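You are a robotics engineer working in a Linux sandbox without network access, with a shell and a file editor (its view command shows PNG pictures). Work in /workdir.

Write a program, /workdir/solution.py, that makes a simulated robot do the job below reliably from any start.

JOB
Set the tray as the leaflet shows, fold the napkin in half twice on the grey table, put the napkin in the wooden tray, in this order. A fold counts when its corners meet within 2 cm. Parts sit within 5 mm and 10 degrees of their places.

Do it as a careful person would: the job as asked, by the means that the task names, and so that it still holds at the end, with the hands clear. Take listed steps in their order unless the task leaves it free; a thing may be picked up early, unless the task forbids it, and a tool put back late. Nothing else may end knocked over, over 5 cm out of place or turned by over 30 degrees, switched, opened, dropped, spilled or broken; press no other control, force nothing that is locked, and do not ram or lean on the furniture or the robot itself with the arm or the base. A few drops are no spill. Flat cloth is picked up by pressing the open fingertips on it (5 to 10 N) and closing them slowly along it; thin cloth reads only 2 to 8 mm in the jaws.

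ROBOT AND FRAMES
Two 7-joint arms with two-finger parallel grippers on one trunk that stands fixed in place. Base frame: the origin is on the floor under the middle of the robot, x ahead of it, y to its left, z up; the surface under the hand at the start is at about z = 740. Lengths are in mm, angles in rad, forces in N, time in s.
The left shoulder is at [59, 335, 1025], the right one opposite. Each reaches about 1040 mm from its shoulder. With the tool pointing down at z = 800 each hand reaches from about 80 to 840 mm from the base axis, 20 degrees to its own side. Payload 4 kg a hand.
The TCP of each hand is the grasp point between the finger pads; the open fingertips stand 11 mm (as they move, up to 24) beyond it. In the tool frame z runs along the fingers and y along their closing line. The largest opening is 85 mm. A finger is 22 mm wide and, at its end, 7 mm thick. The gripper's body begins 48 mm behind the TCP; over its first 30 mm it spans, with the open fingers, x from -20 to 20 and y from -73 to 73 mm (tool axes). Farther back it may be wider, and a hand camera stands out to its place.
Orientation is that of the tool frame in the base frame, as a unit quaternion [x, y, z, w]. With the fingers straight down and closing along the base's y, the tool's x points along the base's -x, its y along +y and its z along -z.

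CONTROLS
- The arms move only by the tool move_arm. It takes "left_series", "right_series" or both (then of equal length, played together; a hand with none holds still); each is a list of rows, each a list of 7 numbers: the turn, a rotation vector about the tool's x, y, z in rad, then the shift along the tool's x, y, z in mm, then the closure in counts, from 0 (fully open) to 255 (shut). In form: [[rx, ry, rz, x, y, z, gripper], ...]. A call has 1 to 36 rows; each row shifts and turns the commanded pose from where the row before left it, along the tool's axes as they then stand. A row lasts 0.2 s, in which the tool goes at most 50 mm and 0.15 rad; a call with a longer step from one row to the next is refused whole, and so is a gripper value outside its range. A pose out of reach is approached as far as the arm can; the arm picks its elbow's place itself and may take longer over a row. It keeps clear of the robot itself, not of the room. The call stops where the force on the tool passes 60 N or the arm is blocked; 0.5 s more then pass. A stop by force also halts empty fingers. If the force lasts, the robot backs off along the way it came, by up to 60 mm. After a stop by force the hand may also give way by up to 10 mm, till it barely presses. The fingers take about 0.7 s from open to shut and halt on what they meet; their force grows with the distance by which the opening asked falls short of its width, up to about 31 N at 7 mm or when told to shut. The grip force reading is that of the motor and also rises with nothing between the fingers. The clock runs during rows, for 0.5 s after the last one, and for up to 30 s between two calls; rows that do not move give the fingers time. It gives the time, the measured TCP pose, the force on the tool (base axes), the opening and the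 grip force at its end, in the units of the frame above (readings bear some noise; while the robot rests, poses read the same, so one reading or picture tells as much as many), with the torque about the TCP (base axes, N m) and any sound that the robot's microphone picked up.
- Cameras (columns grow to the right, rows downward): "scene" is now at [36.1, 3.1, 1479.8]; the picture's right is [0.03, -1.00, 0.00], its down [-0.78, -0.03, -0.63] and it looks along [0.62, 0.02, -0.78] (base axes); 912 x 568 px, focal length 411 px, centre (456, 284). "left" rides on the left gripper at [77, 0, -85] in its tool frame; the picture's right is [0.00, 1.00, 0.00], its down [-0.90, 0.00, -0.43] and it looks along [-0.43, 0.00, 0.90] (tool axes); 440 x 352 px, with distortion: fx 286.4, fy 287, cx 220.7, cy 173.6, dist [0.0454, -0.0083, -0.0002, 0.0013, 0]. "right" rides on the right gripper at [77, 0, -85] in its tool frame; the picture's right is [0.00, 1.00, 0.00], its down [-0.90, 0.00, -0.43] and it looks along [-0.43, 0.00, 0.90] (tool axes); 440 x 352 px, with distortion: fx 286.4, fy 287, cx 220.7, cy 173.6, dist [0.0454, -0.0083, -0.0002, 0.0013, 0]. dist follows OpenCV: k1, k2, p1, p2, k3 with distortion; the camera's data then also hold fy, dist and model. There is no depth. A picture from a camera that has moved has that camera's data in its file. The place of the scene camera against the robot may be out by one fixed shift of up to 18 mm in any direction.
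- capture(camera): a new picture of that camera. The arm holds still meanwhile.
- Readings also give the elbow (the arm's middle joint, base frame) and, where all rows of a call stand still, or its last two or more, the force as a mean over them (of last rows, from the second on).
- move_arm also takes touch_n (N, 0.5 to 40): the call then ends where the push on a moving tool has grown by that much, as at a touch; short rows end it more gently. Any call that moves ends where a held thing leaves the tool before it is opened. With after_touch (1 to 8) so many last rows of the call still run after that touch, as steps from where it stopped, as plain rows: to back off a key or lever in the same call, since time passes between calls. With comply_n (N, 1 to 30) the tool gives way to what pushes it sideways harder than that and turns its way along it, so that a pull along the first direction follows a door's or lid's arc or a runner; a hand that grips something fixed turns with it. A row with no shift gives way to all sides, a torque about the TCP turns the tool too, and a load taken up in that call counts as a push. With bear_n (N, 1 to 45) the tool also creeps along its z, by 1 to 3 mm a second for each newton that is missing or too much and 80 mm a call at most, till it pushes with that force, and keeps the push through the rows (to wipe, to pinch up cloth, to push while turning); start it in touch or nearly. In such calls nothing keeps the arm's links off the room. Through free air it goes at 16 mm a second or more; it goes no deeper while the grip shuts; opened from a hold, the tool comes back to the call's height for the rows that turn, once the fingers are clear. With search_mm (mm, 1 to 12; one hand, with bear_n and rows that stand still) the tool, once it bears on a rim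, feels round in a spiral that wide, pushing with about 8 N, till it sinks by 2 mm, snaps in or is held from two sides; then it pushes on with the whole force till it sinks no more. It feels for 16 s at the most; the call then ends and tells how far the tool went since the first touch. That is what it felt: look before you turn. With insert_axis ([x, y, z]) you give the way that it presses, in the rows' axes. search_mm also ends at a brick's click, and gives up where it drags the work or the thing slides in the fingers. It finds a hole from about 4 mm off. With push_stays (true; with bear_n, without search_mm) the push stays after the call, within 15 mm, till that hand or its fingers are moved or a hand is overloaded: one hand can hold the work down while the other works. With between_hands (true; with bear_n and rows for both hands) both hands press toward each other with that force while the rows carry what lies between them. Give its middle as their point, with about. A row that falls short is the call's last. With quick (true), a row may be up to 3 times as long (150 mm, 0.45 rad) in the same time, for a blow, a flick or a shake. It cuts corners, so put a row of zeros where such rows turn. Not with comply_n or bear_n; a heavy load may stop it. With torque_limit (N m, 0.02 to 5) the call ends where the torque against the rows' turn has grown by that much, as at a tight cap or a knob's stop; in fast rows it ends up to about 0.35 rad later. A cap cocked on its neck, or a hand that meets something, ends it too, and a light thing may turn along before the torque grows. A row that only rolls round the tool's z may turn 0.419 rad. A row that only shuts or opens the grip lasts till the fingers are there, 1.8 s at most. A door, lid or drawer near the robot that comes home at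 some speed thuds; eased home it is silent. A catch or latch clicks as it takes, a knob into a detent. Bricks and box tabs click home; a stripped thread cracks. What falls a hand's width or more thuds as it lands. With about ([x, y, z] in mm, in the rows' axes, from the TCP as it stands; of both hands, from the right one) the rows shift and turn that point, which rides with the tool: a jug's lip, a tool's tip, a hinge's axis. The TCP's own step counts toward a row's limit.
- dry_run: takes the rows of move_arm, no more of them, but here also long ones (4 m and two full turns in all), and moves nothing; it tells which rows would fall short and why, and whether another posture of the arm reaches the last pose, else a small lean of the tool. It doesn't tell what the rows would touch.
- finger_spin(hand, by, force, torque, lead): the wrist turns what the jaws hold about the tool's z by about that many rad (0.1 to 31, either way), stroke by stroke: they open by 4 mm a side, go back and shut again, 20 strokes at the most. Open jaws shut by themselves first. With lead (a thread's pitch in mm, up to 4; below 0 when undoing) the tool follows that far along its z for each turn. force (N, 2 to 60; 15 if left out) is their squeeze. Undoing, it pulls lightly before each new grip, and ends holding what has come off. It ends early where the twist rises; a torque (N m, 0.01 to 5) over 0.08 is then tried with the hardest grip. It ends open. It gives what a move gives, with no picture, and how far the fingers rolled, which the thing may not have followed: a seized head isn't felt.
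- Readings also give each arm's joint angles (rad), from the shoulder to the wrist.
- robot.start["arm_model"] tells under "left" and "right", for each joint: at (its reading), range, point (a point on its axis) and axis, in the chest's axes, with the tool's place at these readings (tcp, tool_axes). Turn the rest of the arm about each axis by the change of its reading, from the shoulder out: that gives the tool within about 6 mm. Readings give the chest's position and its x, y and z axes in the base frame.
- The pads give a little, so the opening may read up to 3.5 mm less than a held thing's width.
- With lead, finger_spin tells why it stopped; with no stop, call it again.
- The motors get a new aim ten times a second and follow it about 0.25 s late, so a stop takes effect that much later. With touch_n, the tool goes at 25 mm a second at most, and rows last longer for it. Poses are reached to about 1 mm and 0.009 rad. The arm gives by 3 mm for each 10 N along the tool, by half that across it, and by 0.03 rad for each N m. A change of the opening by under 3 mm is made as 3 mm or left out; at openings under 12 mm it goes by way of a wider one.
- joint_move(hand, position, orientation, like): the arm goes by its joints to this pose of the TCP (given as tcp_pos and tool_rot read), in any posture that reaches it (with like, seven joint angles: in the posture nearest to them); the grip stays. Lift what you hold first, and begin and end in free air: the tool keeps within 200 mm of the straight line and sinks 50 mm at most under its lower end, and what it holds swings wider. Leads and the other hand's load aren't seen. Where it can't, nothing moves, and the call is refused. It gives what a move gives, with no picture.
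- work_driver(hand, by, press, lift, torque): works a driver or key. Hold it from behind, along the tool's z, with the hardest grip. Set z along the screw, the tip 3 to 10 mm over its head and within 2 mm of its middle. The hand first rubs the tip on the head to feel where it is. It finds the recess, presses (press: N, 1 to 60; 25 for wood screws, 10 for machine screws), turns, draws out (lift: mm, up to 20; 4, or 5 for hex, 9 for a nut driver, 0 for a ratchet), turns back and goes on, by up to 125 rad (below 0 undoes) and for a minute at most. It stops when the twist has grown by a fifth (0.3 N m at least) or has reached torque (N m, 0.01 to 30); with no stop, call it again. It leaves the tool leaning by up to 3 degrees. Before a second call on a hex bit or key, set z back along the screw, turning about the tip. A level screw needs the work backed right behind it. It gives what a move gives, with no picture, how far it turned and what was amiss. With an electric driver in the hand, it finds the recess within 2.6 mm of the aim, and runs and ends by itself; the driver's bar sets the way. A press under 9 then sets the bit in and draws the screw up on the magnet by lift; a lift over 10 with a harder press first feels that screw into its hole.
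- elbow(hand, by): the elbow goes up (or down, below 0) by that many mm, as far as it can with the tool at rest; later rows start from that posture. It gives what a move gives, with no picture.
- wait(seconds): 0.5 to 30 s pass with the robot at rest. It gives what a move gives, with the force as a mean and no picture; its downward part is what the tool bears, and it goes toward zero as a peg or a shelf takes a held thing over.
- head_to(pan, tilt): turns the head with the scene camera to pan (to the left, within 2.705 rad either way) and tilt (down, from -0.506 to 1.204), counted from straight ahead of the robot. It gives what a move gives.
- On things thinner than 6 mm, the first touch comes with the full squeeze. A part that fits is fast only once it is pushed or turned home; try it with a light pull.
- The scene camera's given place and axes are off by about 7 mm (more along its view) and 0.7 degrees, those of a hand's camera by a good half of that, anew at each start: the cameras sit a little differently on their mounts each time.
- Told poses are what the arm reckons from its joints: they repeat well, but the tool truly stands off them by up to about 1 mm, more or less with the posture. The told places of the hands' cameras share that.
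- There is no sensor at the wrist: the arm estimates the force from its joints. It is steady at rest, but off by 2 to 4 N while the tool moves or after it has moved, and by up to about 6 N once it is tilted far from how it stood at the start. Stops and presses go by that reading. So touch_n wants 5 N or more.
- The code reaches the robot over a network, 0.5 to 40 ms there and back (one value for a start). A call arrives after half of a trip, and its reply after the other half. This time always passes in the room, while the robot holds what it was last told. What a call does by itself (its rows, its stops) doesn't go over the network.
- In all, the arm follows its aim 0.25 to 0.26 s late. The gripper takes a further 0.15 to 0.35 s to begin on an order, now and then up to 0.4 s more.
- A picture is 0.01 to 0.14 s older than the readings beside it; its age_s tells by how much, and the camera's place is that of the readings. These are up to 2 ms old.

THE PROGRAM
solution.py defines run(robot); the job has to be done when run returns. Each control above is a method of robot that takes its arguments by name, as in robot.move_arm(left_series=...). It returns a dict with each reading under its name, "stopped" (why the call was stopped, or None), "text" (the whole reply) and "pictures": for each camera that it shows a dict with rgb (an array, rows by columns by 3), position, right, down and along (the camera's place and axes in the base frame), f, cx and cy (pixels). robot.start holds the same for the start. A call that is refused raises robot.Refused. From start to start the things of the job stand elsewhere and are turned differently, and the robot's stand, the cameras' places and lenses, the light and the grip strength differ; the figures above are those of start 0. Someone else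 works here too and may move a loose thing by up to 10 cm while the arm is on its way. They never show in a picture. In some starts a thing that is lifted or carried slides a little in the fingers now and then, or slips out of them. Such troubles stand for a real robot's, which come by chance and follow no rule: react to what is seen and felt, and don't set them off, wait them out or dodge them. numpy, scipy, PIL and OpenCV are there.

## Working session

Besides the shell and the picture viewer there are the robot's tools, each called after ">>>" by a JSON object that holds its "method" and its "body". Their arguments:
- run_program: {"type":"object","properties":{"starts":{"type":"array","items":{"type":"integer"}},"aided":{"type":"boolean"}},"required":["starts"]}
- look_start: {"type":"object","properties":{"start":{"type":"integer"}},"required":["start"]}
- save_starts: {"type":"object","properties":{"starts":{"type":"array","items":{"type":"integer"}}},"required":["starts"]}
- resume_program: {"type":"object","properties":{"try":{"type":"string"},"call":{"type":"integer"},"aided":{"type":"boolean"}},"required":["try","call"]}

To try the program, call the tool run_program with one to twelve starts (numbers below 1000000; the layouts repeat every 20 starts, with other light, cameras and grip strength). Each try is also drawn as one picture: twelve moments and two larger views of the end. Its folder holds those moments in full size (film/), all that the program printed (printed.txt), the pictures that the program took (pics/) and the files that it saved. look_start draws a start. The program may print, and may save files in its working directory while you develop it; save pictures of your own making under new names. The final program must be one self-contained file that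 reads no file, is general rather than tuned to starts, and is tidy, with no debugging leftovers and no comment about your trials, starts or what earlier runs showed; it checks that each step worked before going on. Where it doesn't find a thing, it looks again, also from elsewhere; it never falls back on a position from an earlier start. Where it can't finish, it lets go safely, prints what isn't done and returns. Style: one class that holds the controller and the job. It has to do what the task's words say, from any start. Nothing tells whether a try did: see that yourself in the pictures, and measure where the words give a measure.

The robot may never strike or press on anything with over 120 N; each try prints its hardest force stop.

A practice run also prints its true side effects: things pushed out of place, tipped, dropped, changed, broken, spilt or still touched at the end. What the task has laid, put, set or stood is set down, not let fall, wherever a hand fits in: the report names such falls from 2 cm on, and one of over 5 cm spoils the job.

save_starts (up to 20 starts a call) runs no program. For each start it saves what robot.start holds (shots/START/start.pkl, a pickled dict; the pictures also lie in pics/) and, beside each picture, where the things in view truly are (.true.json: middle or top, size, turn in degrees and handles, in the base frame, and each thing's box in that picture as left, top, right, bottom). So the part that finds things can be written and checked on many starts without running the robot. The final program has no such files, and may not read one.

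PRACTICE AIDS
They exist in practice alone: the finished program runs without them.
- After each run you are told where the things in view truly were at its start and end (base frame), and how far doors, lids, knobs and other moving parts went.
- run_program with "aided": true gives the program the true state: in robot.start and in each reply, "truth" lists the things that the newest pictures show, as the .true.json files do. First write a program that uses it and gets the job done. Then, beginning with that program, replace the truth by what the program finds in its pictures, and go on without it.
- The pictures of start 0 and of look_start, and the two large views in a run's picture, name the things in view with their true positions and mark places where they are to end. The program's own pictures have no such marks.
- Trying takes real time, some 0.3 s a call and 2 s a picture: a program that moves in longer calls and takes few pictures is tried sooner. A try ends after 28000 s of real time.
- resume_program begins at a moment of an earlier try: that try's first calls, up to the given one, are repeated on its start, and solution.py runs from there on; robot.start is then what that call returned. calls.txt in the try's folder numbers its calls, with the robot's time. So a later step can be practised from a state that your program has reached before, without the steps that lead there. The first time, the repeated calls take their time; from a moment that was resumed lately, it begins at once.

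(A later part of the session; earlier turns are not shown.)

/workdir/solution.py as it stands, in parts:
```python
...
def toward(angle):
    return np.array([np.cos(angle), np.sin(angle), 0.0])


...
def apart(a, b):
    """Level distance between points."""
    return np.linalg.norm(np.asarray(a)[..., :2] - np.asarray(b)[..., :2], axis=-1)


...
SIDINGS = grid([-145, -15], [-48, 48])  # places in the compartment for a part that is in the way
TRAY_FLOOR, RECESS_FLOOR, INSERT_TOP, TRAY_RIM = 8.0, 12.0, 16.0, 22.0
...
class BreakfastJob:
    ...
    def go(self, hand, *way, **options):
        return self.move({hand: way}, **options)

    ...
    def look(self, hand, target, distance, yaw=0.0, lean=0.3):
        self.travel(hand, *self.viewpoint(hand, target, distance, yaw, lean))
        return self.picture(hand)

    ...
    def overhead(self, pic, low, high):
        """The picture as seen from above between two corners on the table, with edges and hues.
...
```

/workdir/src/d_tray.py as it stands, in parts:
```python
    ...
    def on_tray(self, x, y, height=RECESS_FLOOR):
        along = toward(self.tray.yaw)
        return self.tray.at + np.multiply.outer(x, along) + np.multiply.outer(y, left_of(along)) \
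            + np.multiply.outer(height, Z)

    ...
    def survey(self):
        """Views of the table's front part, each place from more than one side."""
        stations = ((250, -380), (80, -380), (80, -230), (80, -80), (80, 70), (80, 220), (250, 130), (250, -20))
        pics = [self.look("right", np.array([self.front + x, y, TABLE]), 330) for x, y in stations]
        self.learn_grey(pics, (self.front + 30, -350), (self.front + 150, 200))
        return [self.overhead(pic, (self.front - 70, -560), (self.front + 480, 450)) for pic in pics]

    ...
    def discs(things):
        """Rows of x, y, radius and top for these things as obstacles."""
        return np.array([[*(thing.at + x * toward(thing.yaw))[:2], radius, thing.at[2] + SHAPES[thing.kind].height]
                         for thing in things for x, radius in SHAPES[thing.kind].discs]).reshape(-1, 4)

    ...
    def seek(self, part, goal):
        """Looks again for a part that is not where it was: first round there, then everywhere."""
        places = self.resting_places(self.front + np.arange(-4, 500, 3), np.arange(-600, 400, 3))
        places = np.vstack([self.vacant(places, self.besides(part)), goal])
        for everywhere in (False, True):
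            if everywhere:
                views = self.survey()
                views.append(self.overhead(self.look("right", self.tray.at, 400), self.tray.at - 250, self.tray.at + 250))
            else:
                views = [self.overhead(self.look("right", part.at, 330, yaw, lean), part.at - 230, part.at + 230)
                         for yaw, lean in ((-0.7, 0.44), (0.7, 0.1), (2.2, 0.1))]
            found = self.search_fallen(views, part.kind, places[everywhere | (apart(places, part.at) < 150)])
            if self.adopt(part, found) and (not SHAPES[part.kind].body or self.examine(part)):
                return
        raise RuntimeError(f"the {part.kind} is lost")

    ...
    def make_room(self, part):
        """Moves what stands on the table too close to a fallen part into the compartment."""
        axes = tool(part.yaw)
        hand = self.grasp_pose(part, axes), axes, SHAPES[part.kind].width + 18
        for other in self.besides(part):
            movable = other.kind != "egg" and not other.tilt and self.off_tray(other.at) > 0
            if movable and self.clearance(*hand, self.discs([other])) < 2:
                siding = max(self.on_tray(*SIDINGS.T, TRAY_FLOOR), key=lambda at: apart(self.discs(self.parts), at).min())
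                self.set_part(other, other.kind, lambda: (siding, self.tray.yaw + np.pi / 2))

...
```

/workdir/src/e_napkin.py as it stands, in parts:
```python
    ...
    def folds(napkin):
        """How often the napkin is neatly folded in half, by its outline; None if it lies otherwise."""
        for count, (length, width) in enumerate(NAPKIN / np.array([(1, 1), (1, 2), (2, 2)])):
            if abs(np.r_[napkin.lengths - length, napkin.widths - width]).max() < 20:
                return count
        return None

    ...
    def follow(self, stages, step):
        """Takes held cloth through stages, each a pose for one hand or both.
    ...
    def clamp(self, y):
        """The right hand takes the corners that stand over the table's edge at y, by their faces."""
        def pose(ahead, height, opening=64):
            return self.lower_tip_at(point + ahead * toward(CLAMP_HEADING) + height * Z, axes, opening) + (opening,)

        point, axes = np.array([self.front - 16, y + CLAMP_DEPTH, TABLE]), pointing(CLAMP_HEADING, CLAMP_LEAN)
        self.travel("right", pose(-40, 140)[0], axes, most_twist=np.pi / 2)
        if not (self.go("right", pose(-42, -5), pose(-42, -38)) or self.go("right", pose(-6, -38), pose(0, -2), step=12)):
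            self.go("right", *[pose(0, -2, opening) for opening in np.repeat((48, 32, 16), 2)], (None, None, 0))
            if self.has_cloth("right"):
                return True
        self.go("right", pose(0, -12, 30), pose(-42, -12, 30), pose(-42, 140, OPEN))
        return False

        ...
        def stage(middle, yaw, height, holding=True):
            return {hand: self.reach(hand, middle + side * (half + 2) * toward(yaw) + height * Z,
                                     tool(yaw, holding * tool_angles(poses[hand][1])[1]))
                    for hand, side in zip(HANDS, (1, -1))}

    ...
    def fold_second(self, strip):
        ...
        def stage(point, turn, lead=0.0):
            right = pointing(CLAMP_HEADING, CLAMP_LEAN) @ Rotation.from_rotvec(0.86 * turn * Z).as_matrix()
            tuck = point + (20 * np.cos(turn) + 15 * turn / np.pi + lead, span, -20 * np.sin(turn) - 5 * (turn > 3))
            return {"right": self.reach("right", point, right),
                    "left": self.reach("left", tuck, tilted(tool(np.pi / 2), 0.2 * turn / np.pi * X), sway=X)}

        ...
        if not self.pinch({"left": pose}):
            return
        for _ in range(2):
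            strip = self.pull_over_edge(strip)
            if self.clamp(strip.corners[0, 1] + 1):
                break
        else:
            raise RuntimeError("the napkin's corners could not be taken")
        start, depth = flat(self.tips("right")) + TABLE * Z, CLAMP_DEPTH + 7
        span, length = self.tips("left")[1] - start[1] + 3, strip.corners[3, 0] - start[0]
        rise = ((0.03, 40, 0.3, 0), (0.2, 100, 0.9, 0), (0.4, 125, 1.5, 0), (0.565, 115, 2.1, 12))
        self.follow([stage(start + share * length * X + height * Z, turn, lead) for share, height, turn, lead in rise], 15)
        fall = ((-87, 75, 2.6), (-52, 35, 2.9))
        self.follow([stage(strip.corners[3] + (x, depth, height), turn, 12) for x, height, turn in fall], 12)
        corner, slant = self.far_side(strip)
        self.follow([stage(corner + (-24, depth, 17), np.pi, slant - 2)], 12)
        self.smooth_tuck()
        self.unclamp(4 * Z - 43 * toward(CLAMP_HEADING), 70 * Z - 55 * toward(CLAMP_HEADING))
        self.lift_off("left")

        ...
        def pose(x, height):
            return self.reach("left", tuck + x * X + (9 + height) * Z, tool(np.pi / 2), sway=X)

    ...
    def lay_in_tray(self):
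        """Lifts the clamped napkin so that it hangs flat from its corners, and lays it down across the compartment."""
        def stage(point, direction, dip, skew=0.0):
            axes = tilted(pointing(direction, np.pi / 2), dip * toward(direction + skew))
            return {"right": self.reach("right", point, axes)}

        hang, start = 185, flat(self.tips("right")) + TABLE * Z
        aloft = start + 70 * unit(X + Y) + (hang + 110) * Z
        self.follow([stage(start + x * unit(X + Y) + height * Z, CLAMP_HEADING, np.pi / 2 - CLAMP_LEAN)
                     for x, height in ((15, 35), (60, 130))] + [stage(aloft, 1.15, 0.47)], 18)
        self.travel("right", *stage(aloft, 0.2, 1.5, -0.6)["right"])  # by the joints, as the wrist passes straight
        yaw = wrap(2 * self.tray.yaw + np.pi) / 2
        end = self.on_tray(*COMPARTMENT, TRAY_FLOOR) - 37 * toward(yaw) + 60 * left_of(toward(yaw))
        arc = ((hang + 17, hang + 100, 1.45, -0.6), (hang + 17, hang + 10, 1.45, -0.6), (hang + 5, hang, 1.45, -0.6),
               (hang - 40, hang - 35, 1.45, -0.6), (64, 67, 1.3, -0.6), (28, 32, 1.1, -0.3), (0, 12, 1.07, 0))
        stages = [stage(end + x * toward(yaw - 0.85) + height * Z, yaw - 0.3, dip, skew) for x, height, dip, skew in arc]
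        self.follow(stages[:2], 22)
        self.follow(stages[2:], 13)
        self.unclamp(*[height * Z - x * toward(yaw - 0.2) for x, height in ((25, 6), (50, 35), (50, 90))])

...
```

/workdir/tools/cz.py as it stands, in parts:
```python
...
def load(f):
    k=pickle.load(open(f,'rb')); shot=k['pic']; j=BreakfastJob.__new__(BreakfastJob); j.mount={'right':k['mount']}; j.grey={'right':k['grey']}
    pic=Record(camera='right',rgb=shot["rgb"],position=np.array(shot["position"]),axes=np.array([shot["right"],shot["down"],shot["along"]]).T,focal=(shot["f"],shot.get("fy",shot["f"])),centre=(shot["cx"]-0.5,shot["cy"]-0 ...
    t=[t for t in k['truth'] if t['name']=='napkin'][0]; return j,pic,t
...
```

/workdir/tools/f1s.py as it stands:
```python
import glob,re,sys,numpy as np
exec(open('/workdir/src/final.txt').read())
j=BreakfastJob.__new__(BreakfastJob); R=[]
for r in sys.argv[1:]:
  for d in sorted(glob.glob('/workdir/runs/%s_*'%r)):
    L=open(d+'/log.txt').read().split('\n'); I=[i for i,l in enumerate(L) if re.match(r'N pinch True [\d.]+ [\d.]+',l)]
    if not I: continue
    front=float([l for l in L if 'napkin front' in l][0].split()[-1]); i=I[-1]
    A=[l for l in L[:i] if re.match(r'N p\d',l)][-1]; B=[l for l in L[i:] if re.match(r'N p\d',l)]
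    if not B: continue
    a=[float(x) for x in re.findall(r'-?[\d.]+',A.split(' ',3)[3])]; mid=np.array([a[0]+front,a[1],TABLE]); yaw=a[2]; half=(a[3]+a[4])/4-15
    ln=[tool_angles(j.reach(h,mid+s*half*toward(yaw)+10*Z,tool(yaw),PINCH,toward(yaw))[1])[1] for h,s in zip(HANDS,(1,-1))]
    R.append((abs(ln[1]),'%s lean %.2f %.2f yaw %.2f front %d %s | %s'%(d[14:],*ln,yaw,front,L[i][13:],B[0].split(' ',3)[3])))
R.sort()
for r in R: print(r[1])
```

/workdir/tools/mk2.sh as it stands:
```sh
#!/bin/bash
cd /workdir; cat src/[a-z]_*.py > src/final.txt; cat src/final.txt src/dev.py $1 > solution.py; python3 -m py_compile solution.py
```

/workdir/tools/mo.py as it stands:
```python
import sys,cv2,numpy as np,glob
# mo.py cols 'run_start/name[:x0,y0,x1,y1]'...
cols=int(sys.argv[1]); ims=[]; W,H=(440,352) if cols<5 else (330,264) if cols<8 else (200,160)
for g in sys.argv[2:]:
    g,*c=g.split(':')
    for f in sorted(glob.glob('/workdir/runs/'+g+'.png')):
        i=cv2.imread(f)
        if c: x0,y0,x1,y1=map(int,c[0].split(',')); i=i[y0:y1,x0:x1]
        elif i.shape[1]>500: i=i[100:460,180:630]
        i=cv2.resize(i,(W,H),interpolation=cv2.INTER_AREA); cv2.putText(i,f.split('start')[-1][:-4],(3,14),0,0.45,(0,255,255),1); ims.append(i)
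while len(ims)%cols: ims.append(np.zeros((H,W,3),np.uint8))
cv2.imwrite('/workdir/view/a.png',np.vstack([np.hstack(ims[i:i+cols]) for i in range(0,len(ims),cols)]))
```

>>> {"method": "run_program", "body": {"starts": [256,276,296,316,265,266,286,285], "aided": true}}

```text
start 256: the program ran to its end; ended at 311 s after 140 calls; force stops 0; side effects: none; picture: runs/062_start256/film.png
truly, at the start (base frame, mm): breakfast tray middle [698.0, -54.0, 751.0], turned -91.0 degrees; egg cup middle [444.0, -41.0, 758.0], turned 100.0 degrees; boiled egg middle [459.0, 116.0, 772.0], turned 84.0 degrees; egg cup middle [537.0, -56.0, 758.0], turned 96.0 degrees; boiled egg middle [451.0, 43.0, 772.0], turned 84.0 degrees; egg spoon middle [468.0, -117.0, 748.0], turned -97.0 degrees; egg spoon middle [495.0, -165.0, 748.0], turned -88.0 degrees; salt pot middle [444.0, -211.0, 768.0], turned -84.0 degrees; pepper pot middle [501.0, -278.0, 768.0], turned 13.0 degrees; mustard pot middle [599.0, -297.0, 757.0], turned -131.0 degrees; mustard lid middle [449.0, 274.0, 754.0], turned 3.0 degrees; napkin middle [682.0, 334.0, 740.0], its own corners [[546.0, 509.0, 741.0], [508.0, 209.0, 741.0], [809.0, 166.0, 741.0], [847.0, 466.0, 741.0]], 100% lying open; grey table top [747.0, 134.0, 740.0], turned 90.0 degrees; wooden tray top [699.0, 26.0, 748.0], turned -91.0 degrees; pulp holder middle [455.0, 79.0, 749.0], turned 84.0 degrees; breakfast leaflet middle [932.0, 9.0, 873.0], turned -89.0 degrees
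truly, at the end (base frame, mm): breakfast tray middle [698.0, -54.0, 751.0], turned -91.0 degrees; egg cup middle [444.0, -41.0, 758.0], turned 100.0 degrees; boiled egg middle [700.0, -115.0, 780.0], turned 36.0 degrees; egg cup middle [537.0, -56.0, 758.0], turned 96.0 degrees; boiled egg middle [451.0, 43.0, 772.0], turned 84.0 degrees; mustard lid middle [697.0, -189.0, 772.0], turned -52.0 degrees; napkin middle [698.0, 28.0, 751.0], its own corners [[633.0, 109.0, 750.0], [633.0, 107.0, 749.0], [630.0, 100.0, 749.0], [633.0, 101.0, 749.0]], 27% lying open; grey table top [747.0, 134.0, 740.0], turned 90.0 degrees

start 276: the program ran to its end; ended at 358 s after 168 calls; force stops 0; side effects: none; picture: runs/062_start276/film.png
truly, at the start (base frame, mm): breakfast tray middle [698.0, -54.0, 751.0], turned -91.0 degrees; egg cup middle [444.0, -41.0, 758.0], turned 100.0 degrees; boiled egg middle [459.0, 116.0, 772.0], turned 84.0 degrees; egg cup middle [537.0, -56.0, 758.0], turned 96.0 degrees; boiled egg middle [451.0, 43.0, 772.0], turned 84.0 degrees; egg spoon middle [468.0, -117.0, 748.0], turned -97.0 degrees; egg spoon middle [495.0, -165.0, 748.0], turned -88.0 degrees; salt pot middle [444.0, -211.0, 768.0], turned -84.0 degrees; pepper pot middle [501.0, -278.0, 768.0], turned 13.0 degrees; mustard pot middle [599.0, -297.0, 757.0], turned -131.0 degrees; mustard lid middle [449.0, 274.0, 754.0], turned 3.0 degrees; napkin middle [682.0, 334.0, 740.0], its own corners [[546.0, 509.0, 741.0], [508.0, 209.0, 741.0], [809.0, 166.0, 741.0], [847.0, 466.0, 741.0]], 100% lying open; grey table top [747.0, 134.0, 740.0], turned 90.0 degrees; wooden tray top [699.0, 26.0, 748.0], turned -91.0 degrees; pulp holder middle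 [455.0, 79.0, 749.0], turned 84.0 degrees
truly, at the end (base frame, mm): breakfast tray middle [698.0, -56.0, 751.0], turned -91.0 degrees; boiled egg middle [701.0, -116.0, 780.0], turned 36.0 degrees; mustard lid middle [697.0, -191.0, 772.0], turned -52.0 degrees; napkin middle [694.0, 32.0, 752.0], its own corners [[630.0, 108.0, 751.0], [633.0, 107.0, 750.0], [631.0, 112.0, 749.0], [636.0, 112.0, 749.0]], 27% lying open; wooden tray top [700.0, 24.0, 748.0], turned -91.0 degrees

start 296: the program ran to its end; ended at 364 s after 167 calls; force stops 0; side effects: none; picture: runs/062_start296/film.png
truly, at the start (base frame, mm): breakfast tray middle [698.0, -53.0, 751.0], turned -91.0 degrees; egg cup middle [444.0, -41.0, 758.0], turned 100.0 degrees; boiled egg middle [459.0, 116.0, 772.0], turned 84.0 degrees; egg cup middle [537.0, -56.0, 758.0], turned 96.0 degrees; boiled egg middle [451.0, 43.0, 772.0], turned 84.0 degrees; egg spoon middle [468.0, -117.0, 748.0], turned -97.0 degrees; egg spoon middle [495.0, -164.0, 748.0], turned -88.0 degrees; salt pot middle [444.0, -211.0, 768.0], turned -84.0 degrees; pepper pot middle [501.0, -277.0, 768.0], turned 13.0 degrees; mustard pot middle [599.0, -297.0, 757.0], turned -131.0 degrees; mustard lid middle [449.0, 274.0, 754.0], turned 3.0 degrees; napkin middle [682.0, 334.0, 740.0], its own corners [[546.0, 510.0, 741.0], [508.0, 210.0, 741.0], [809.0, 166.0, 741.0], [846.0, 466.0, 741.0]], 100% lying open; grey table top [747.0, 134.0, 740.0], turned 90.0 degrees; wooden tray top [699.0, 27.0, 748.0], turned -91.0 degrees; pulp holder middle [455.0, 80.0, 749.0], turned 84.0 degrees
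truly, at the end (base frame, mm): breakfast tray middle [698.0, -53.0, 751.0], turned -91.0 degrees; egg cup middle [444.0, -41.0, 758.0], turned 100.0 degrees; boiled egg middle [701.0, -114.0, 780.0], turned 36.0 degrees; egg cup middle [537.0, -56.0, 758.0], turned 96.0 degrees; boiled egg middle [451.0, 43.0, 772.0], turned 84.0 degrees; mustard lid middle [698.0, -188.0, 772.0], turned -54.0 degrees; napkin middle [693.0, 30.0, 752.0], its own corners [[635.0, 111.0, 751.0], [633.0, 111.0, 750.0], [632.0, 112.0, 749.0], [636.0, 112.0, 749.0]], 27% lying open; grey table top [747.0, 134.0, 740.0], turned 90.0 degrees; wooden tray top [699.0, 27.0, 748.0], turned -91.0 degrees

start 316: the program ran to its end; ended at 379 s after 172 calls; force stops 0; side effects: none; picture: runs/062_start316/film.png
truly, at the start (base frame, mm): breakfast tray middle [698.0, -53.0, 751.0], turned -91.0 degrees; egg cup middle [444.0, -41.0, 758.0], turned 100.0 degrees; boiled egg middle [459.0, 116.0, 772.0], turned 84.0 degrees; egg cup middle [537.0, -56.0, 758.0], turned 96.0 degrees; boiled egg middle [451.0, 43.0, 772.0], turned 84.0 degrees; egg spoon middle [468.0, -117.0, 748.0], turned -97.0 degrees; egg spoon middle [495.0, -164.0, 748.0], turned -88.0 degrees; salt pot middle [444.0, -211.0, 768.0], turned -84.0 degrees; pepper pot middle [501.0, -277.0, 768.0], turned 13.0 degrees; mustard pot middle [599.0, -297.0, 757.0], turned -131.0 degrees; mustard lid middle [449.0, 274.0, 754.0], turned 3.0 degrees; napkin middle [682.0, 334.0, 740.0], its own corners [[546.0, 510.0, 741.0], [508.0, 210.0, 741.0], [809.0, 166.0, 741.0], [846.0, 466.0, 741.0]], 100% lying open; grey table top [747.0, 134.0, 740.0], turned 90.0 degrees; wooden tray top [699.0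, 27.0, 748.0], turned -91.0 degrees; pulp holder middle [455.0, 80.0, 749.0], turned 84.0 degrees
truly, at the end (base frame, mm): breakfast tray middle [698.0, -53.0, 751.0], turned -91.0 degrees; boiled egg middle [702.0, -114.0, 780.0], turned 36.0 degrees; boiled egg middle [451.0, 43.0, 772.0], turned 84.0 degrees; mustard lid middle [701.0, -187.0, 772.0], turned -48.0 degrees; napkin middle [693.0, 31.0, 751.0], its own corners [[631.0, 105.0, 751.0], [629.0, 105.0, 750.0], [632.0, 113.0, 750.0], [637.0, 115.0, 749.0]], 28% lying open; grey table top [747.0, 134.0, 740.0], turned 90.0 degrees

start 265: the program ran to its end; ended at 396 s after 180 calls; force stops 0; side effects: none; picture: runs/062_start265/film.png
truly, at the start (base frame, mm): breakfast tray middle [644.0, -90.0, 751.0], turned 87.0 degrees; egg cup middle [410.0, -52.0, 758.0], turned 84.0 degrees; boiled egg middle [449.0, 97.0, 772.0], turned 69.0 degrees; egg cup middle [481.0, -53.0, 758.0], turned 90.0 degrees; boiled egg middle [412.0, 276.0, 768.0], turned -155.0 degrees; egg spoon middle [445.0, -116.0, 748.0], turned -92.0 degrees; egg spoon middle [436.0, -166.0, 748.0], turned -96.0 degrees; salt pot middle [449.0, -222.0, 768.0], turned 5.0 degrees; pepper pot middle [387.0, -270.0, 768.0], turned -178.0 degrees; mustard pot middle [452.0, -294.0, 757.0], turned -106.0 degrees; mustard lid middle [411.0, 201.0, 754.0], turned -10.0 degrees; napkin middle [635.0, 379.0, 740.0], its own corners [[460.0, 516.0, 741.0], [497.0, 216.0, 741.0], [799.0, 247.0, 741.0], [763.0, 547.0, 741.0]], 100% lying open; grey table top [697.0, 134.0, 740.0], turned 90.0 degrees; wooden tray top [640.0, -170.0, 748.0], turned 87.0 degrees; pulp holder middle [436.0, 63.0, 749.0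], turned 69.0 degrees
truly, at the end (base frame, mm): breakfast tray middle [644.0, -90.0, 751.0], turned 87.0 degrees; egg cup middle [410.0, -52.0, 758.0], turned 84.0 degrees; boiled egg middle [719.0, -31.0, 780.0], turned 20.0 degrees; egg cup middle [481.0, -53.0, 758.0], turned 90.0 degrees; boiled egg middle [647.0, -29.0, 780.0], turned 144.0 degrees; egg spoon middle [445.0, -116.0, 748.0], turned -92.0 degrees; mustard lid middle [653.0, 46.0, 772.0], turned -69.0 degrees; napkin middle [634.0, -164.0, 751.0], its own corners [[571.0, -90.0, 751.0], [570.0, -89.0, 750.0], [573.0, -84.0, 750.0], [579.0, -82.0, 749.0]], 27% lying open; grey table top [697.0, 134.0, 740.0], turned 90.0 degrees; wooden tray top [640.0, -170.0, 748.0], turned 87.0 degrees

start 266: the program ran to its end; ended at 392 s after 181 calls; force stops 0; side effects: none; picture: runs/062_start266/film.png
truly, at the start (base frame, mm): breakfast tray middle [580.0, -93.0, 751.0], turned 93.0 degrees; egg cup middle [398.0, -15.0, 758.0], turned 114.0 degrees; boiled egg middle [313.0, 108.0, 772.0], turned 85.0 degrees; egg cup middle [374.0, -98.0, 758.0], turned 99.0 degrees; boiled egg middle [306.0, 34.0, 772.0], turned 85.0 degrees; egg spoon middle [320.0, -165.0, 748.0], turned -84.0 degrees; egg spoon middle [323.0, -381.0, 748.0], turned 171.0 degrees; salt pot middle [334.0, -277.0, 768.0], turned -170.0 degrees; pepper pot middle [419.0, -210.0, 768.0], turned -90.0 degrees; mustard pot middle [393.0, -312.0, 757.0], turned 60.0 degrees; mustard lid middle [308.0, 180.0, 754.0], turned -77.0 degrees; napkin middle [512.0, 347.0, 740.0], its own corners [[354.0, 503.0, 741.0], [357.0, 200.0, 741.0], [660.0, 198.0, 741.0], [657.0, 500.0, 741.0]], 100% lying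 open; grey table top [597.0, 84.0, 740.0], turned 90.0 degrees; wooden tray top [584.0, -173.0, 748.0], turned 93.0 degrees; pulp holder middle [309.0, 71.0, 749.0], turned 85.0 degrees; breakfast leaflet middle [827.0, -97.0, 873.0], turned -92.0 degrees
truly, at the end (base frame, mm): breakfast tray middle [580.0, -93.0, 751.0], turned 93.0 degrees; egg cup middle [398.0, -15.0, 758.0], turned 114.0 degrees; napkin middle [578.0, -172.0, 751.0], its own corners [[508.0, -98.0, 750.0], [503.0, -102.0, 749.0], [509.0, -101.0, 749.0], [512.0, -100.0, 749.0]], 27% lying open; grey table top [597.0, 84.0, 740.0], turned 90.0 degrees

start 286: the program ran to its end; ended at 381 s after 171 calls; force stops 0; side effects: none; picture: runs/062_start286/film.png
truly, at the start (base frame, mm): breakfast tray middle [580.0, -93.0, 751.0], turned 93.0 degrees; egg cup middle [398.0, -15.0, 758.0], turned 114.0 degrees; boiled egg middle [313.0, 108.0, 772.0], turned 85.0 degrees; egg cup middle [374.0, -98.0, 758.0], turned 99.0 degrees; boiled egg middle [306.0, 34.0, 772.0], turned 85.0 degrees; egg spoon middle [320.0, -165.0, 748.0], turned -84.0 degrees; egg spoon middle [323.0, -381.0, 748.0], turned 171.0 degrees; salt pot middle [334.0, -277.0, 768.0], turned -170.0 degrees; pepper pot middle [419.0, -210.0, 768.0], turned -90.0 degrees; mustard pot middle [393.0, -312.0, 757.0], turned 60.0 degrees; mustard lid middle [308.0, 180.0, 754.0], turned -77.0 degrees; napkin middle [512.0, 347.0, 740.0], its own corners [[354.0, 503.0, 741.0], [357.0, 200.0, 741.0], [660.0, 198.0, 741.0], [657.0, 500.0, 741.0]], 100% lying open; grey table top [597.0, 84.0, 740.0], turned 90.0 degrees; wooden tray top [584.0, -173.0, 748.0], turned 93.0 degrees; pulp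 holder middle [309.0, 71.0, 749.0], turned 85.0 degrees
truly, at the end (base frame, mm): breakfast tray middle [580.0, -93.0, 751.0], turned 93.0 degrees; egg cup middle [398.0, -15.0, 758.0], turned 114.0 degrees; napkin middle [584.0, -171.0, 752.0], its own corners [[515.0, -96.0, 750.0], [523.0, -111.0, 751.0], [509.0, -101.0, 750.0], [511.0, -98.0, 749.0]], 28% lying open; grey table top [597.0, 84.0, 740.0], turned 90.0 degrees

start 285: the program ran to its end; ended at 389 s after 177 calls; force stops 0; side effects: none; picture: runs/062_start285/film.png
truly, at the start (base frame, mm): breakfast tray middle [644.0, -90.0, 751.0], turned 87.0 degrees; egg cup middle [410.0, -52.0, 758.0], turned 84.0 degrees; boiled egg middle [449.0, 97.0, 772.0], turned 69.0 degrees; egg cup middle [481.0, -54.0, 758.0], turned 90.0 degrees; boiled egg middle [412.0, 276.0, 768.0], turned -155.0 degrees; egg spoon middle [445.0, -116.0, 748.0], turned -92.0 degrees; egg spoon middle [436.0, -166.0, 748.0], turned -96.0 degrees; salt pot middle [449.0, -222.0, 768.0], turned 5.0 degrees; pepper pot middle [387.0, -270.0, 768.0], turned -178.0 degrees; mustard pot middle [452.0, -294.0, 757.0], turned -106.0 degrees; mustard lid middle [411.0, 200.0, 754.0], turned -10.0 degrees; napkin middle [635.0, 379.0, 740.0], its own corners [[461.0, 516.0, 741.0], [497.0, 216.0, 741.0], [799.0, 247.0, 741.0], [763.0, 547.0, 741.0]], 100% lying open; grey table top [697.0, 134.0, 740.0], turned 90.0 degrees; wooden tray top [640.0, -170.0, 748.0], turned 87.0 degrees; pulp holder middle [436.0, 62.0, 749.0], turned 69.0 degrees
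truly, at the end (base frame, mm): breakfast tray middle [644.0, -90.0, 751.0], turned 87.0 degrees; boiled egg middle [721.0, -32.0, 780.0], turned 20.0 degrees; boiled egg middle [647.0, -24.0, 772.0], turned 120.0 degrees; mustard lid middle [654.0, 44.0, 772.0], turned -67.0 degrees; napkin middle [634.0, -166.0, 751.0], its own corners [[578.0, -88.0, 751.0], [574.0, -89.0, 750.0], [575.0, -82.0, 749.0], [578.0, -81.0, 749.0]], 28% lying open; grey table top [697.0, 134.0, 740.0], turned 90.0 degrees
```

```bash
cd /workdir; python3 tools/f1s.py 062; python3 tools/cz.py 062; grep -h 'MOVED.*tray\|stopped\|SHORT' runs/062_*/log.txt | cut -c1-200; grep -v '^F\|^EY\|^  fit\|^close\|^spot' runs/062_start286/log.txt | cut -c1-150;  grep -v '^F\|^EY\|^  fit\|^close\|^spot' runs/062_start276/log.txt | cut -c1-150; for d in runs/062_*; do echo $(grep '^EY' $d/log.txt | sed 's/[][,]/ /g' | awk '{if($5>m){m=$5;l=$0}} END{print l}'); done
```

```text
062_start265 lean -0.00 -0.00 yaw 0.10 front 352 4.8 1.9 | [158 239] 0.00 [309 307 148 150]  m6,7
062_start285 lean -0.00 -0.00 yaw 0.10 front 352 1.9 1.9 | [160 239] -0.01 [306 306 147 149]  m5,9
062_start286 lean -0.00 0.08 yaw 0.05 front 252 3.5 3.9 | [194 246] -0.01 [307 303 144 148]  m5,8
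062_start266 lean -0.00 0.08 yaw 0.06 front 252 2.1 2.1 | [189 247] -0.00 [307 308 147 149]  m5,9
062_start316 lean -0.00 0.18 yaw 0.10 front 402 2.0 3.1 | [160 260] -0.01 [307 305 147 149]  m5,9
062_start256 lean -0.00 0.20 yaw 0.10 front 402 2.0 2.5 | [154 259] -0.00 [307 307 147 150]  m5,8
062_start296 lean -0.00 0.20 yaw 0.11 front 402 2.0 4.5 | [162 258] 0.00 [307 307 146 150]  m5,7
062_start276 lean -0.00 0.20 yaw 0.09 front 402 3.3 4.1 | [156 257] 0.01 [309 307 146 149]  m6,7
062 256 M16 a  8, 11 c -1 | M15 a  6, 11 c  2 | M10 a  1,  8 c  6
062 265 M 8 a  1, -4 c  8 | M 8 a -3, -4 c 10 | M11 a -5, -7 c 14
062 266 M16 a  8,  8 c -3 | M11 a  1,  7 c  1 | M 9 a -5,  0 c  4
062 276 M17 a  9,  1 c  4 | M 6 a  0, -1 c  9 | M 7 a -2, -5 c 14
062 285 M 9 a  3, -3 c 14 | M 9 a  2, -2 c 17 | M 9 a  1, -7 c 21
062 286 M18 a 13,  1 c  1 | M18 a 11,  1 c  6 | M18 a  9, -4 c 16
062 296 M 7 a  4,  2 c  6 | M 6 a  2,  3 c  9 | M 4 a  0, -1 c 13
062 316 M 8 a  0, -5 c 13 | M 7 a -1, -4 c 14 | M13 a -4,-10 c 20
mean [12.4  5.9  1.3  5.2 10.3  2.4  1.4  8.4 10.2 -0.5 -3.2 13.6] 
sd [4.3 4.2 5.2 5.9 4.1 3.9 5.1 5.3 3.8 4.3 5.1 5.6]
[10.7   0.49 -0.99] 2.2
  [34] MOVED boiled egg [[313.0, 108.0, 772.0], [306.0, 34.0, 772.0]] -> [313. 108. 873.] tcp [310. 102. 884.]
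  [35] MOVED boiled egg [[313.0, 108.0, 873.0], [306.0, 34.0, 772.0]] -> [650. -26. 780.] tcp [643. -27. 889.]
  [40] MOVED mustard lid [[308.0, 180.0, 754.0]] -> [317. 244. 754.] tcp [305. 174. 875.]
  [45] MOVED mustard lid [[317.0, 244.0, 754.0]] -> [319. 243. 854.] tcp [315. 236. 876.]
  [46] MOVED mustard lid [[319.0, 243.0, 854.0]] -> [575.  43. 772.] tcp [566.  43. 896.]
[48] napkin front 252.0
N p14 f0 [254 347] -0.01 [301 303 298 298] 
N p15 f0 [248 326] 0.05 [303 302 299 299] 
N pinch True 3.5 3.9
N p27 f1 [194 246] -0.01 [307 303 144 148]  m5,8
N pinch True 8.6
N p28 f1 [176 251] 0.03 [307 290 141 148]  m5,17
N p29 f1 [130 265] 0.00 [307 289 146 149]  m4,18
N clamp True 2.0 [  6 -30   5 -14]
N unclamp 2.0 [-0.1 -0.2  0. ]
N p32 f2 [210 274] -0.15 [145 150 157 158]  M17 AB-13,1
N p33 f2 [ 42 262] 0.01 [154 152 152 152]  M18 AB-2,10
N clamp True 2.7 [ 13 -31  -1 -18   0 -32  -1 -30]
N unclamp 2.7 [-1.8 -0.5  2.6]
N p35 f2 [ 330 -167] 0.05 [155 149 150 157]  M17 AB9,-4
real 923 clock 370.4 calls 166
  [34] MOVED boiled egg [[459.0, 116.0, 772.0], [451.0, 43.0, 772.0]] -> [459. 116. 872.] tcp [455. 110. 884.]
  [35] MOVED boiled egg [[459.0, 116.0, 872.0], [451.0, 43.0, 772.0]] -> [ 701. -114.  780.] tcp [ 693. -115.  890.]
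  [39] MOVED mustard lid [[449.0, 274.0, 754.0]] -> [450. 275. 853.] tcp [445. 267. 875.]
  [40] MOVED mustard lid [[450.0, 275.0, 853.0]] -> [ 697. -189.  772.] tcp [ 688. -189.  898.]
[42] napkin front 402.0
N p13 f0 [276 338] -0.15 [303 304 301 301] 
N p14 f0 [174 316] 0.09 [304 304 302 300] 
N pinch True 3.3 4.1
N p26 f1 [156 257] 0.01 [309 307 146 149]  m6,7
N pinch True 3.7
N p27 f1 [144 262] 0.04 [312 285 140 150]  m6,7
N p28 f1 [131 267] 0.03 [305 288 142 150]  m6,7
N clamp True 1.9 [  8 -31   2 -32]
N unclamp 1.9 [ 0.5  0.3 -0.4]
N p31 f2 [210 275] -0.12 [152 150 167 153]  M17 AB-10,0
N p32 f2 [ 39 281] -0.00 [150 150 155 151]  M6 AB1,0
N clamp True 3.3 [  7 -37   7 -31   9 -35   6 -28]
N unclamp 3.3 [0.1 0.8 0.4]
N p34 f2 [291  34] -0.07 [155 150 151 157]  M7 AB-2,-4
real 923 clock 347.1 calls 163
EY 108 move_ 227 384 1407 451 293 895 740 -335 1140 -0.3 0.4 -0.5 1.9 0.3 0.9 0.3

EY 119 elbow 344 374 1332 491 333 794 477 212 790 -0.1 0.8 -0.2 1.7 0.2 0.9 -1.7
EY 136 move_ 228 384 1407 452 292 895 740 -335 1139 -0.3 0.4 -0.5 1.9 0.3 0.9 0.3
EY 145 move_ 194 366 1422 402 272 895 740 -334 1140 -0.2 0.3 -0.5 2.0 0.2 0.8 0.2

EY 134 move_ 253 371 1397 450 295 853 740 -335 1140 -0.2 0.5 -0.4 2.0 0.3 0.7 0.0
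EY 140 move_ 227 383 1407 451 294 895 740 -335 1139 -0.3 0.4 -0.5 1.9 0.3 0.9 0.3
```

```bash
cd /workdir; for d in runs/05[4-9]_* runs/06*; do awk -v d=${d#runs/} '/^N pinch True [0-9.]+$/{p=$4; w=1; next} w&&/^N p[0-9]/{print p,d,$NF; w=0}' $d/log.txt; done | sort -n | awk '{printf "%s:%s ",$1,$3}'; echo; python3 tools/mo.py 3 '062_start286/p02[789]' '062_start266/p02[789]'; python3 - <<'E'
import pickle
for s in(286,266):
  for k in range(27,30):
    d=pickle.load(open('runs/062_start%d/p%03d.pkl'%(s,k),'rb')); t=[t for t in d['truth'] if t['name']=='napkin'][0]; print(k,d['call'],t['own_corners'])
E
```

```text
2.8:m6,6 2.9:m5,7 3.1:m5,6 3.1:m6,6 3.1:m6,6 3.1:m5,7 3.1:m6,7 3.2:m6,6 3.2:m7,7 3.2:m6,7 3.3:m5,6 3.3:m5,7 3.4:m5,6 3.5:m6,6 3.5:m7,7 3.5:m6,7 3.6:m6,7 3.6:m5,6 3.6:m6,8 3.7:m6,7 3.9:m6,6 4.0:m6,7 4.0:m9,14 4.1:m6,7 4.3:m6,7 4.3:m6,6 4.3:m5,6 4.3:m6,8 4.3:m5,7 4.3:m6,7 4.3:m6,7 4.3:m6,6 4.3:m6,7 4.4:m6,6 4.4:m5,7 4.4:m6,6 4.4:m6,7 4.4:m6,6 4.4:m7,7 4.4:m6,7 4.4:m7,7 4.4:m6,6 4.4:m7,7 4.4:m5,6 4.4:m5,7 4.5:m6,6 4.5:m6,6 4.5:m6,6 4.5:m6,7 4.5:m7,7 4.5:m6,7 4.5:m4,7 4.8:m6,7 4.8:m6,6 4.8:m6,7 4.8:m5,7 4.8:m7,7 4.8:m6,7 4.8:m6,7 4.8:m6,6 4.8:m6,7 4.8:m6,7 4.8:m6,6 4.8:m6,7 4.8:m6,6 4.8:m6,6 4.8:m6,7 4.8:m6,7 5.1:m6,6 5.1:m6,6 5.1:m6,6 5.1:m7,7 5.1:m6,7 5.2:m5,5 5.2:m6,7 5.3:m5,7 5.6:m6,7 6.1:m6,6 6.9:m6,7 7.1:m5,6 7.2:m5,6 7.7:m5,6 8.0:m5,7 8.3:m5,5 8.3:m5,7 8.6:m5,17 9.1:m5,7 
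27 97 [[288.0, 176.0, 741.0], [296.0, 177.0, 742.0], [597.0, 172.0, 742.0], [592.0, 175.0, 741.0]]
28 104 [[270.0, 179.0, 741.0], [276.0, 195.0, 742.0], [578.0, 182.0, 742.0], [574.0, 185.0, 741.0]]
29 107 [[223.0, 197.0, 739.0], [229.0, 214.0, 742.0], [530.0, 193.0, 742.0], [527.0, 196.0, 741.0]]
27 98 [[266.0, 179.0, 741.0], [272.0, 183.0, 742.0], [574.0, 183.0, 742.0], [570.0, 187.0, 741.0]]
28 101 [[225.0, 194.0, 738.0], [230.0, 200.0, 741.0], [532.0, 195.0, 742.0], [529.0, 200.0, 741.0]]
29 106 [[229.0, 203.0, 768.0], [234.0, 207.0, 766.0], [532.0, 195.0, 742.0], [528.0, 200.0, 741.0]]
```

View /workdir/view/a.png

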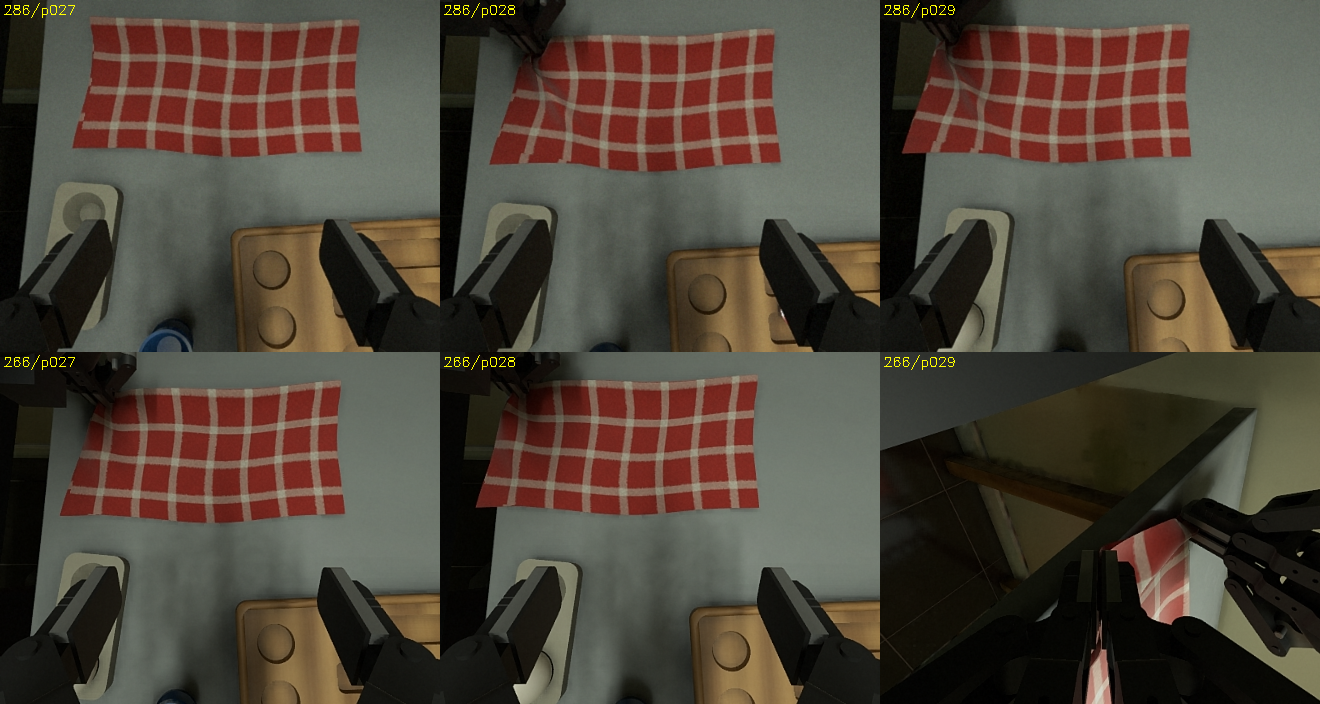

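```bash
cd /workdir; python3 - <<'E'
def sub(p,a,b):
    s=open(p).read(); assert s.count(a)==1,(p,a,s.count(a)); open(p,'w').write(s.replace(a,b))
d,e='src/d_tray.py','src/e_napkin.py'
sub(e,"CLAMP_DEPTH + 7","CLAMP_DEPTH + 6")
sub(e,"napkin.widths - width]).max() < 20:","napkin.widths - width]).max() < 24:")
sub(d,"""                views = self.survey()
                views.append(self.overhead(self.look("right", self.tray.at, 400), self.tray.at - 250, self.tray.at + 250))
""","""                views, middle = self.survey(), self.tray.at
                views.append(self.overhead(self.look("right", middle, 400), middle - 250, middle + 250))
""")
sub(d,"""                siding = max(self.on_tray(*SIDINGS.T, TRAY_FLOOR), key=lambda at: apart(self.discs(self.parts), at).min())
""","""                sidings = self.on_tray(*SIDINGS.T, TRAY_FLOOR)
                siding = max(sidings, key=lambda at: apart(self.discs(self.parts), at).min())
""")
sub(e,"""        if not (self.go("right", pose(-42, -5), pose(-42, -38)) or self.go("right", pose(-6, -38), pose(0, -2), step=12)):
""","""        stopped = self.go("right", pose(-42, -5), pose(-42, -38))
        if not stopped and not self.go("right", pose(-6, -38), pose(0, -2), step=12):
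""")
sub(e,"""        self.follow([stage(start + share * length * X + height * Z, turn, lead) for share, height, turn, lead in rise], 15)
""","""        self.follow([stage(start + (share * length, 0, height), turn, lead) for share, height, turn, lead in rise], 15)
""")
sub(e,"""        stages = [stage(end + x * toward(yaw - 0.85) + height * Z, yaw - 0.3, dip, skew) for x, height, dip, skew in arc]
""","""        stages = [stage(end + x * toward(yaw - 0.85) + z * Z, yaw - 0.3, dip, skew) for x, z, dip, skew in arc]
""")
E
tools/mk2.sh; awk 'length>120{print FILENAME": "FNR": "length}' src/[a-z]_*.py; cp src/final.txt solution.py; python3 -m py_compile solution.py; python3 -m pyflakes solution.py 2>&1 | head; wc solution.py; cp -r src bak/src_063
```

```text
python3.13: No module named pyflakes
 1321  8741 71787 solution.py
```

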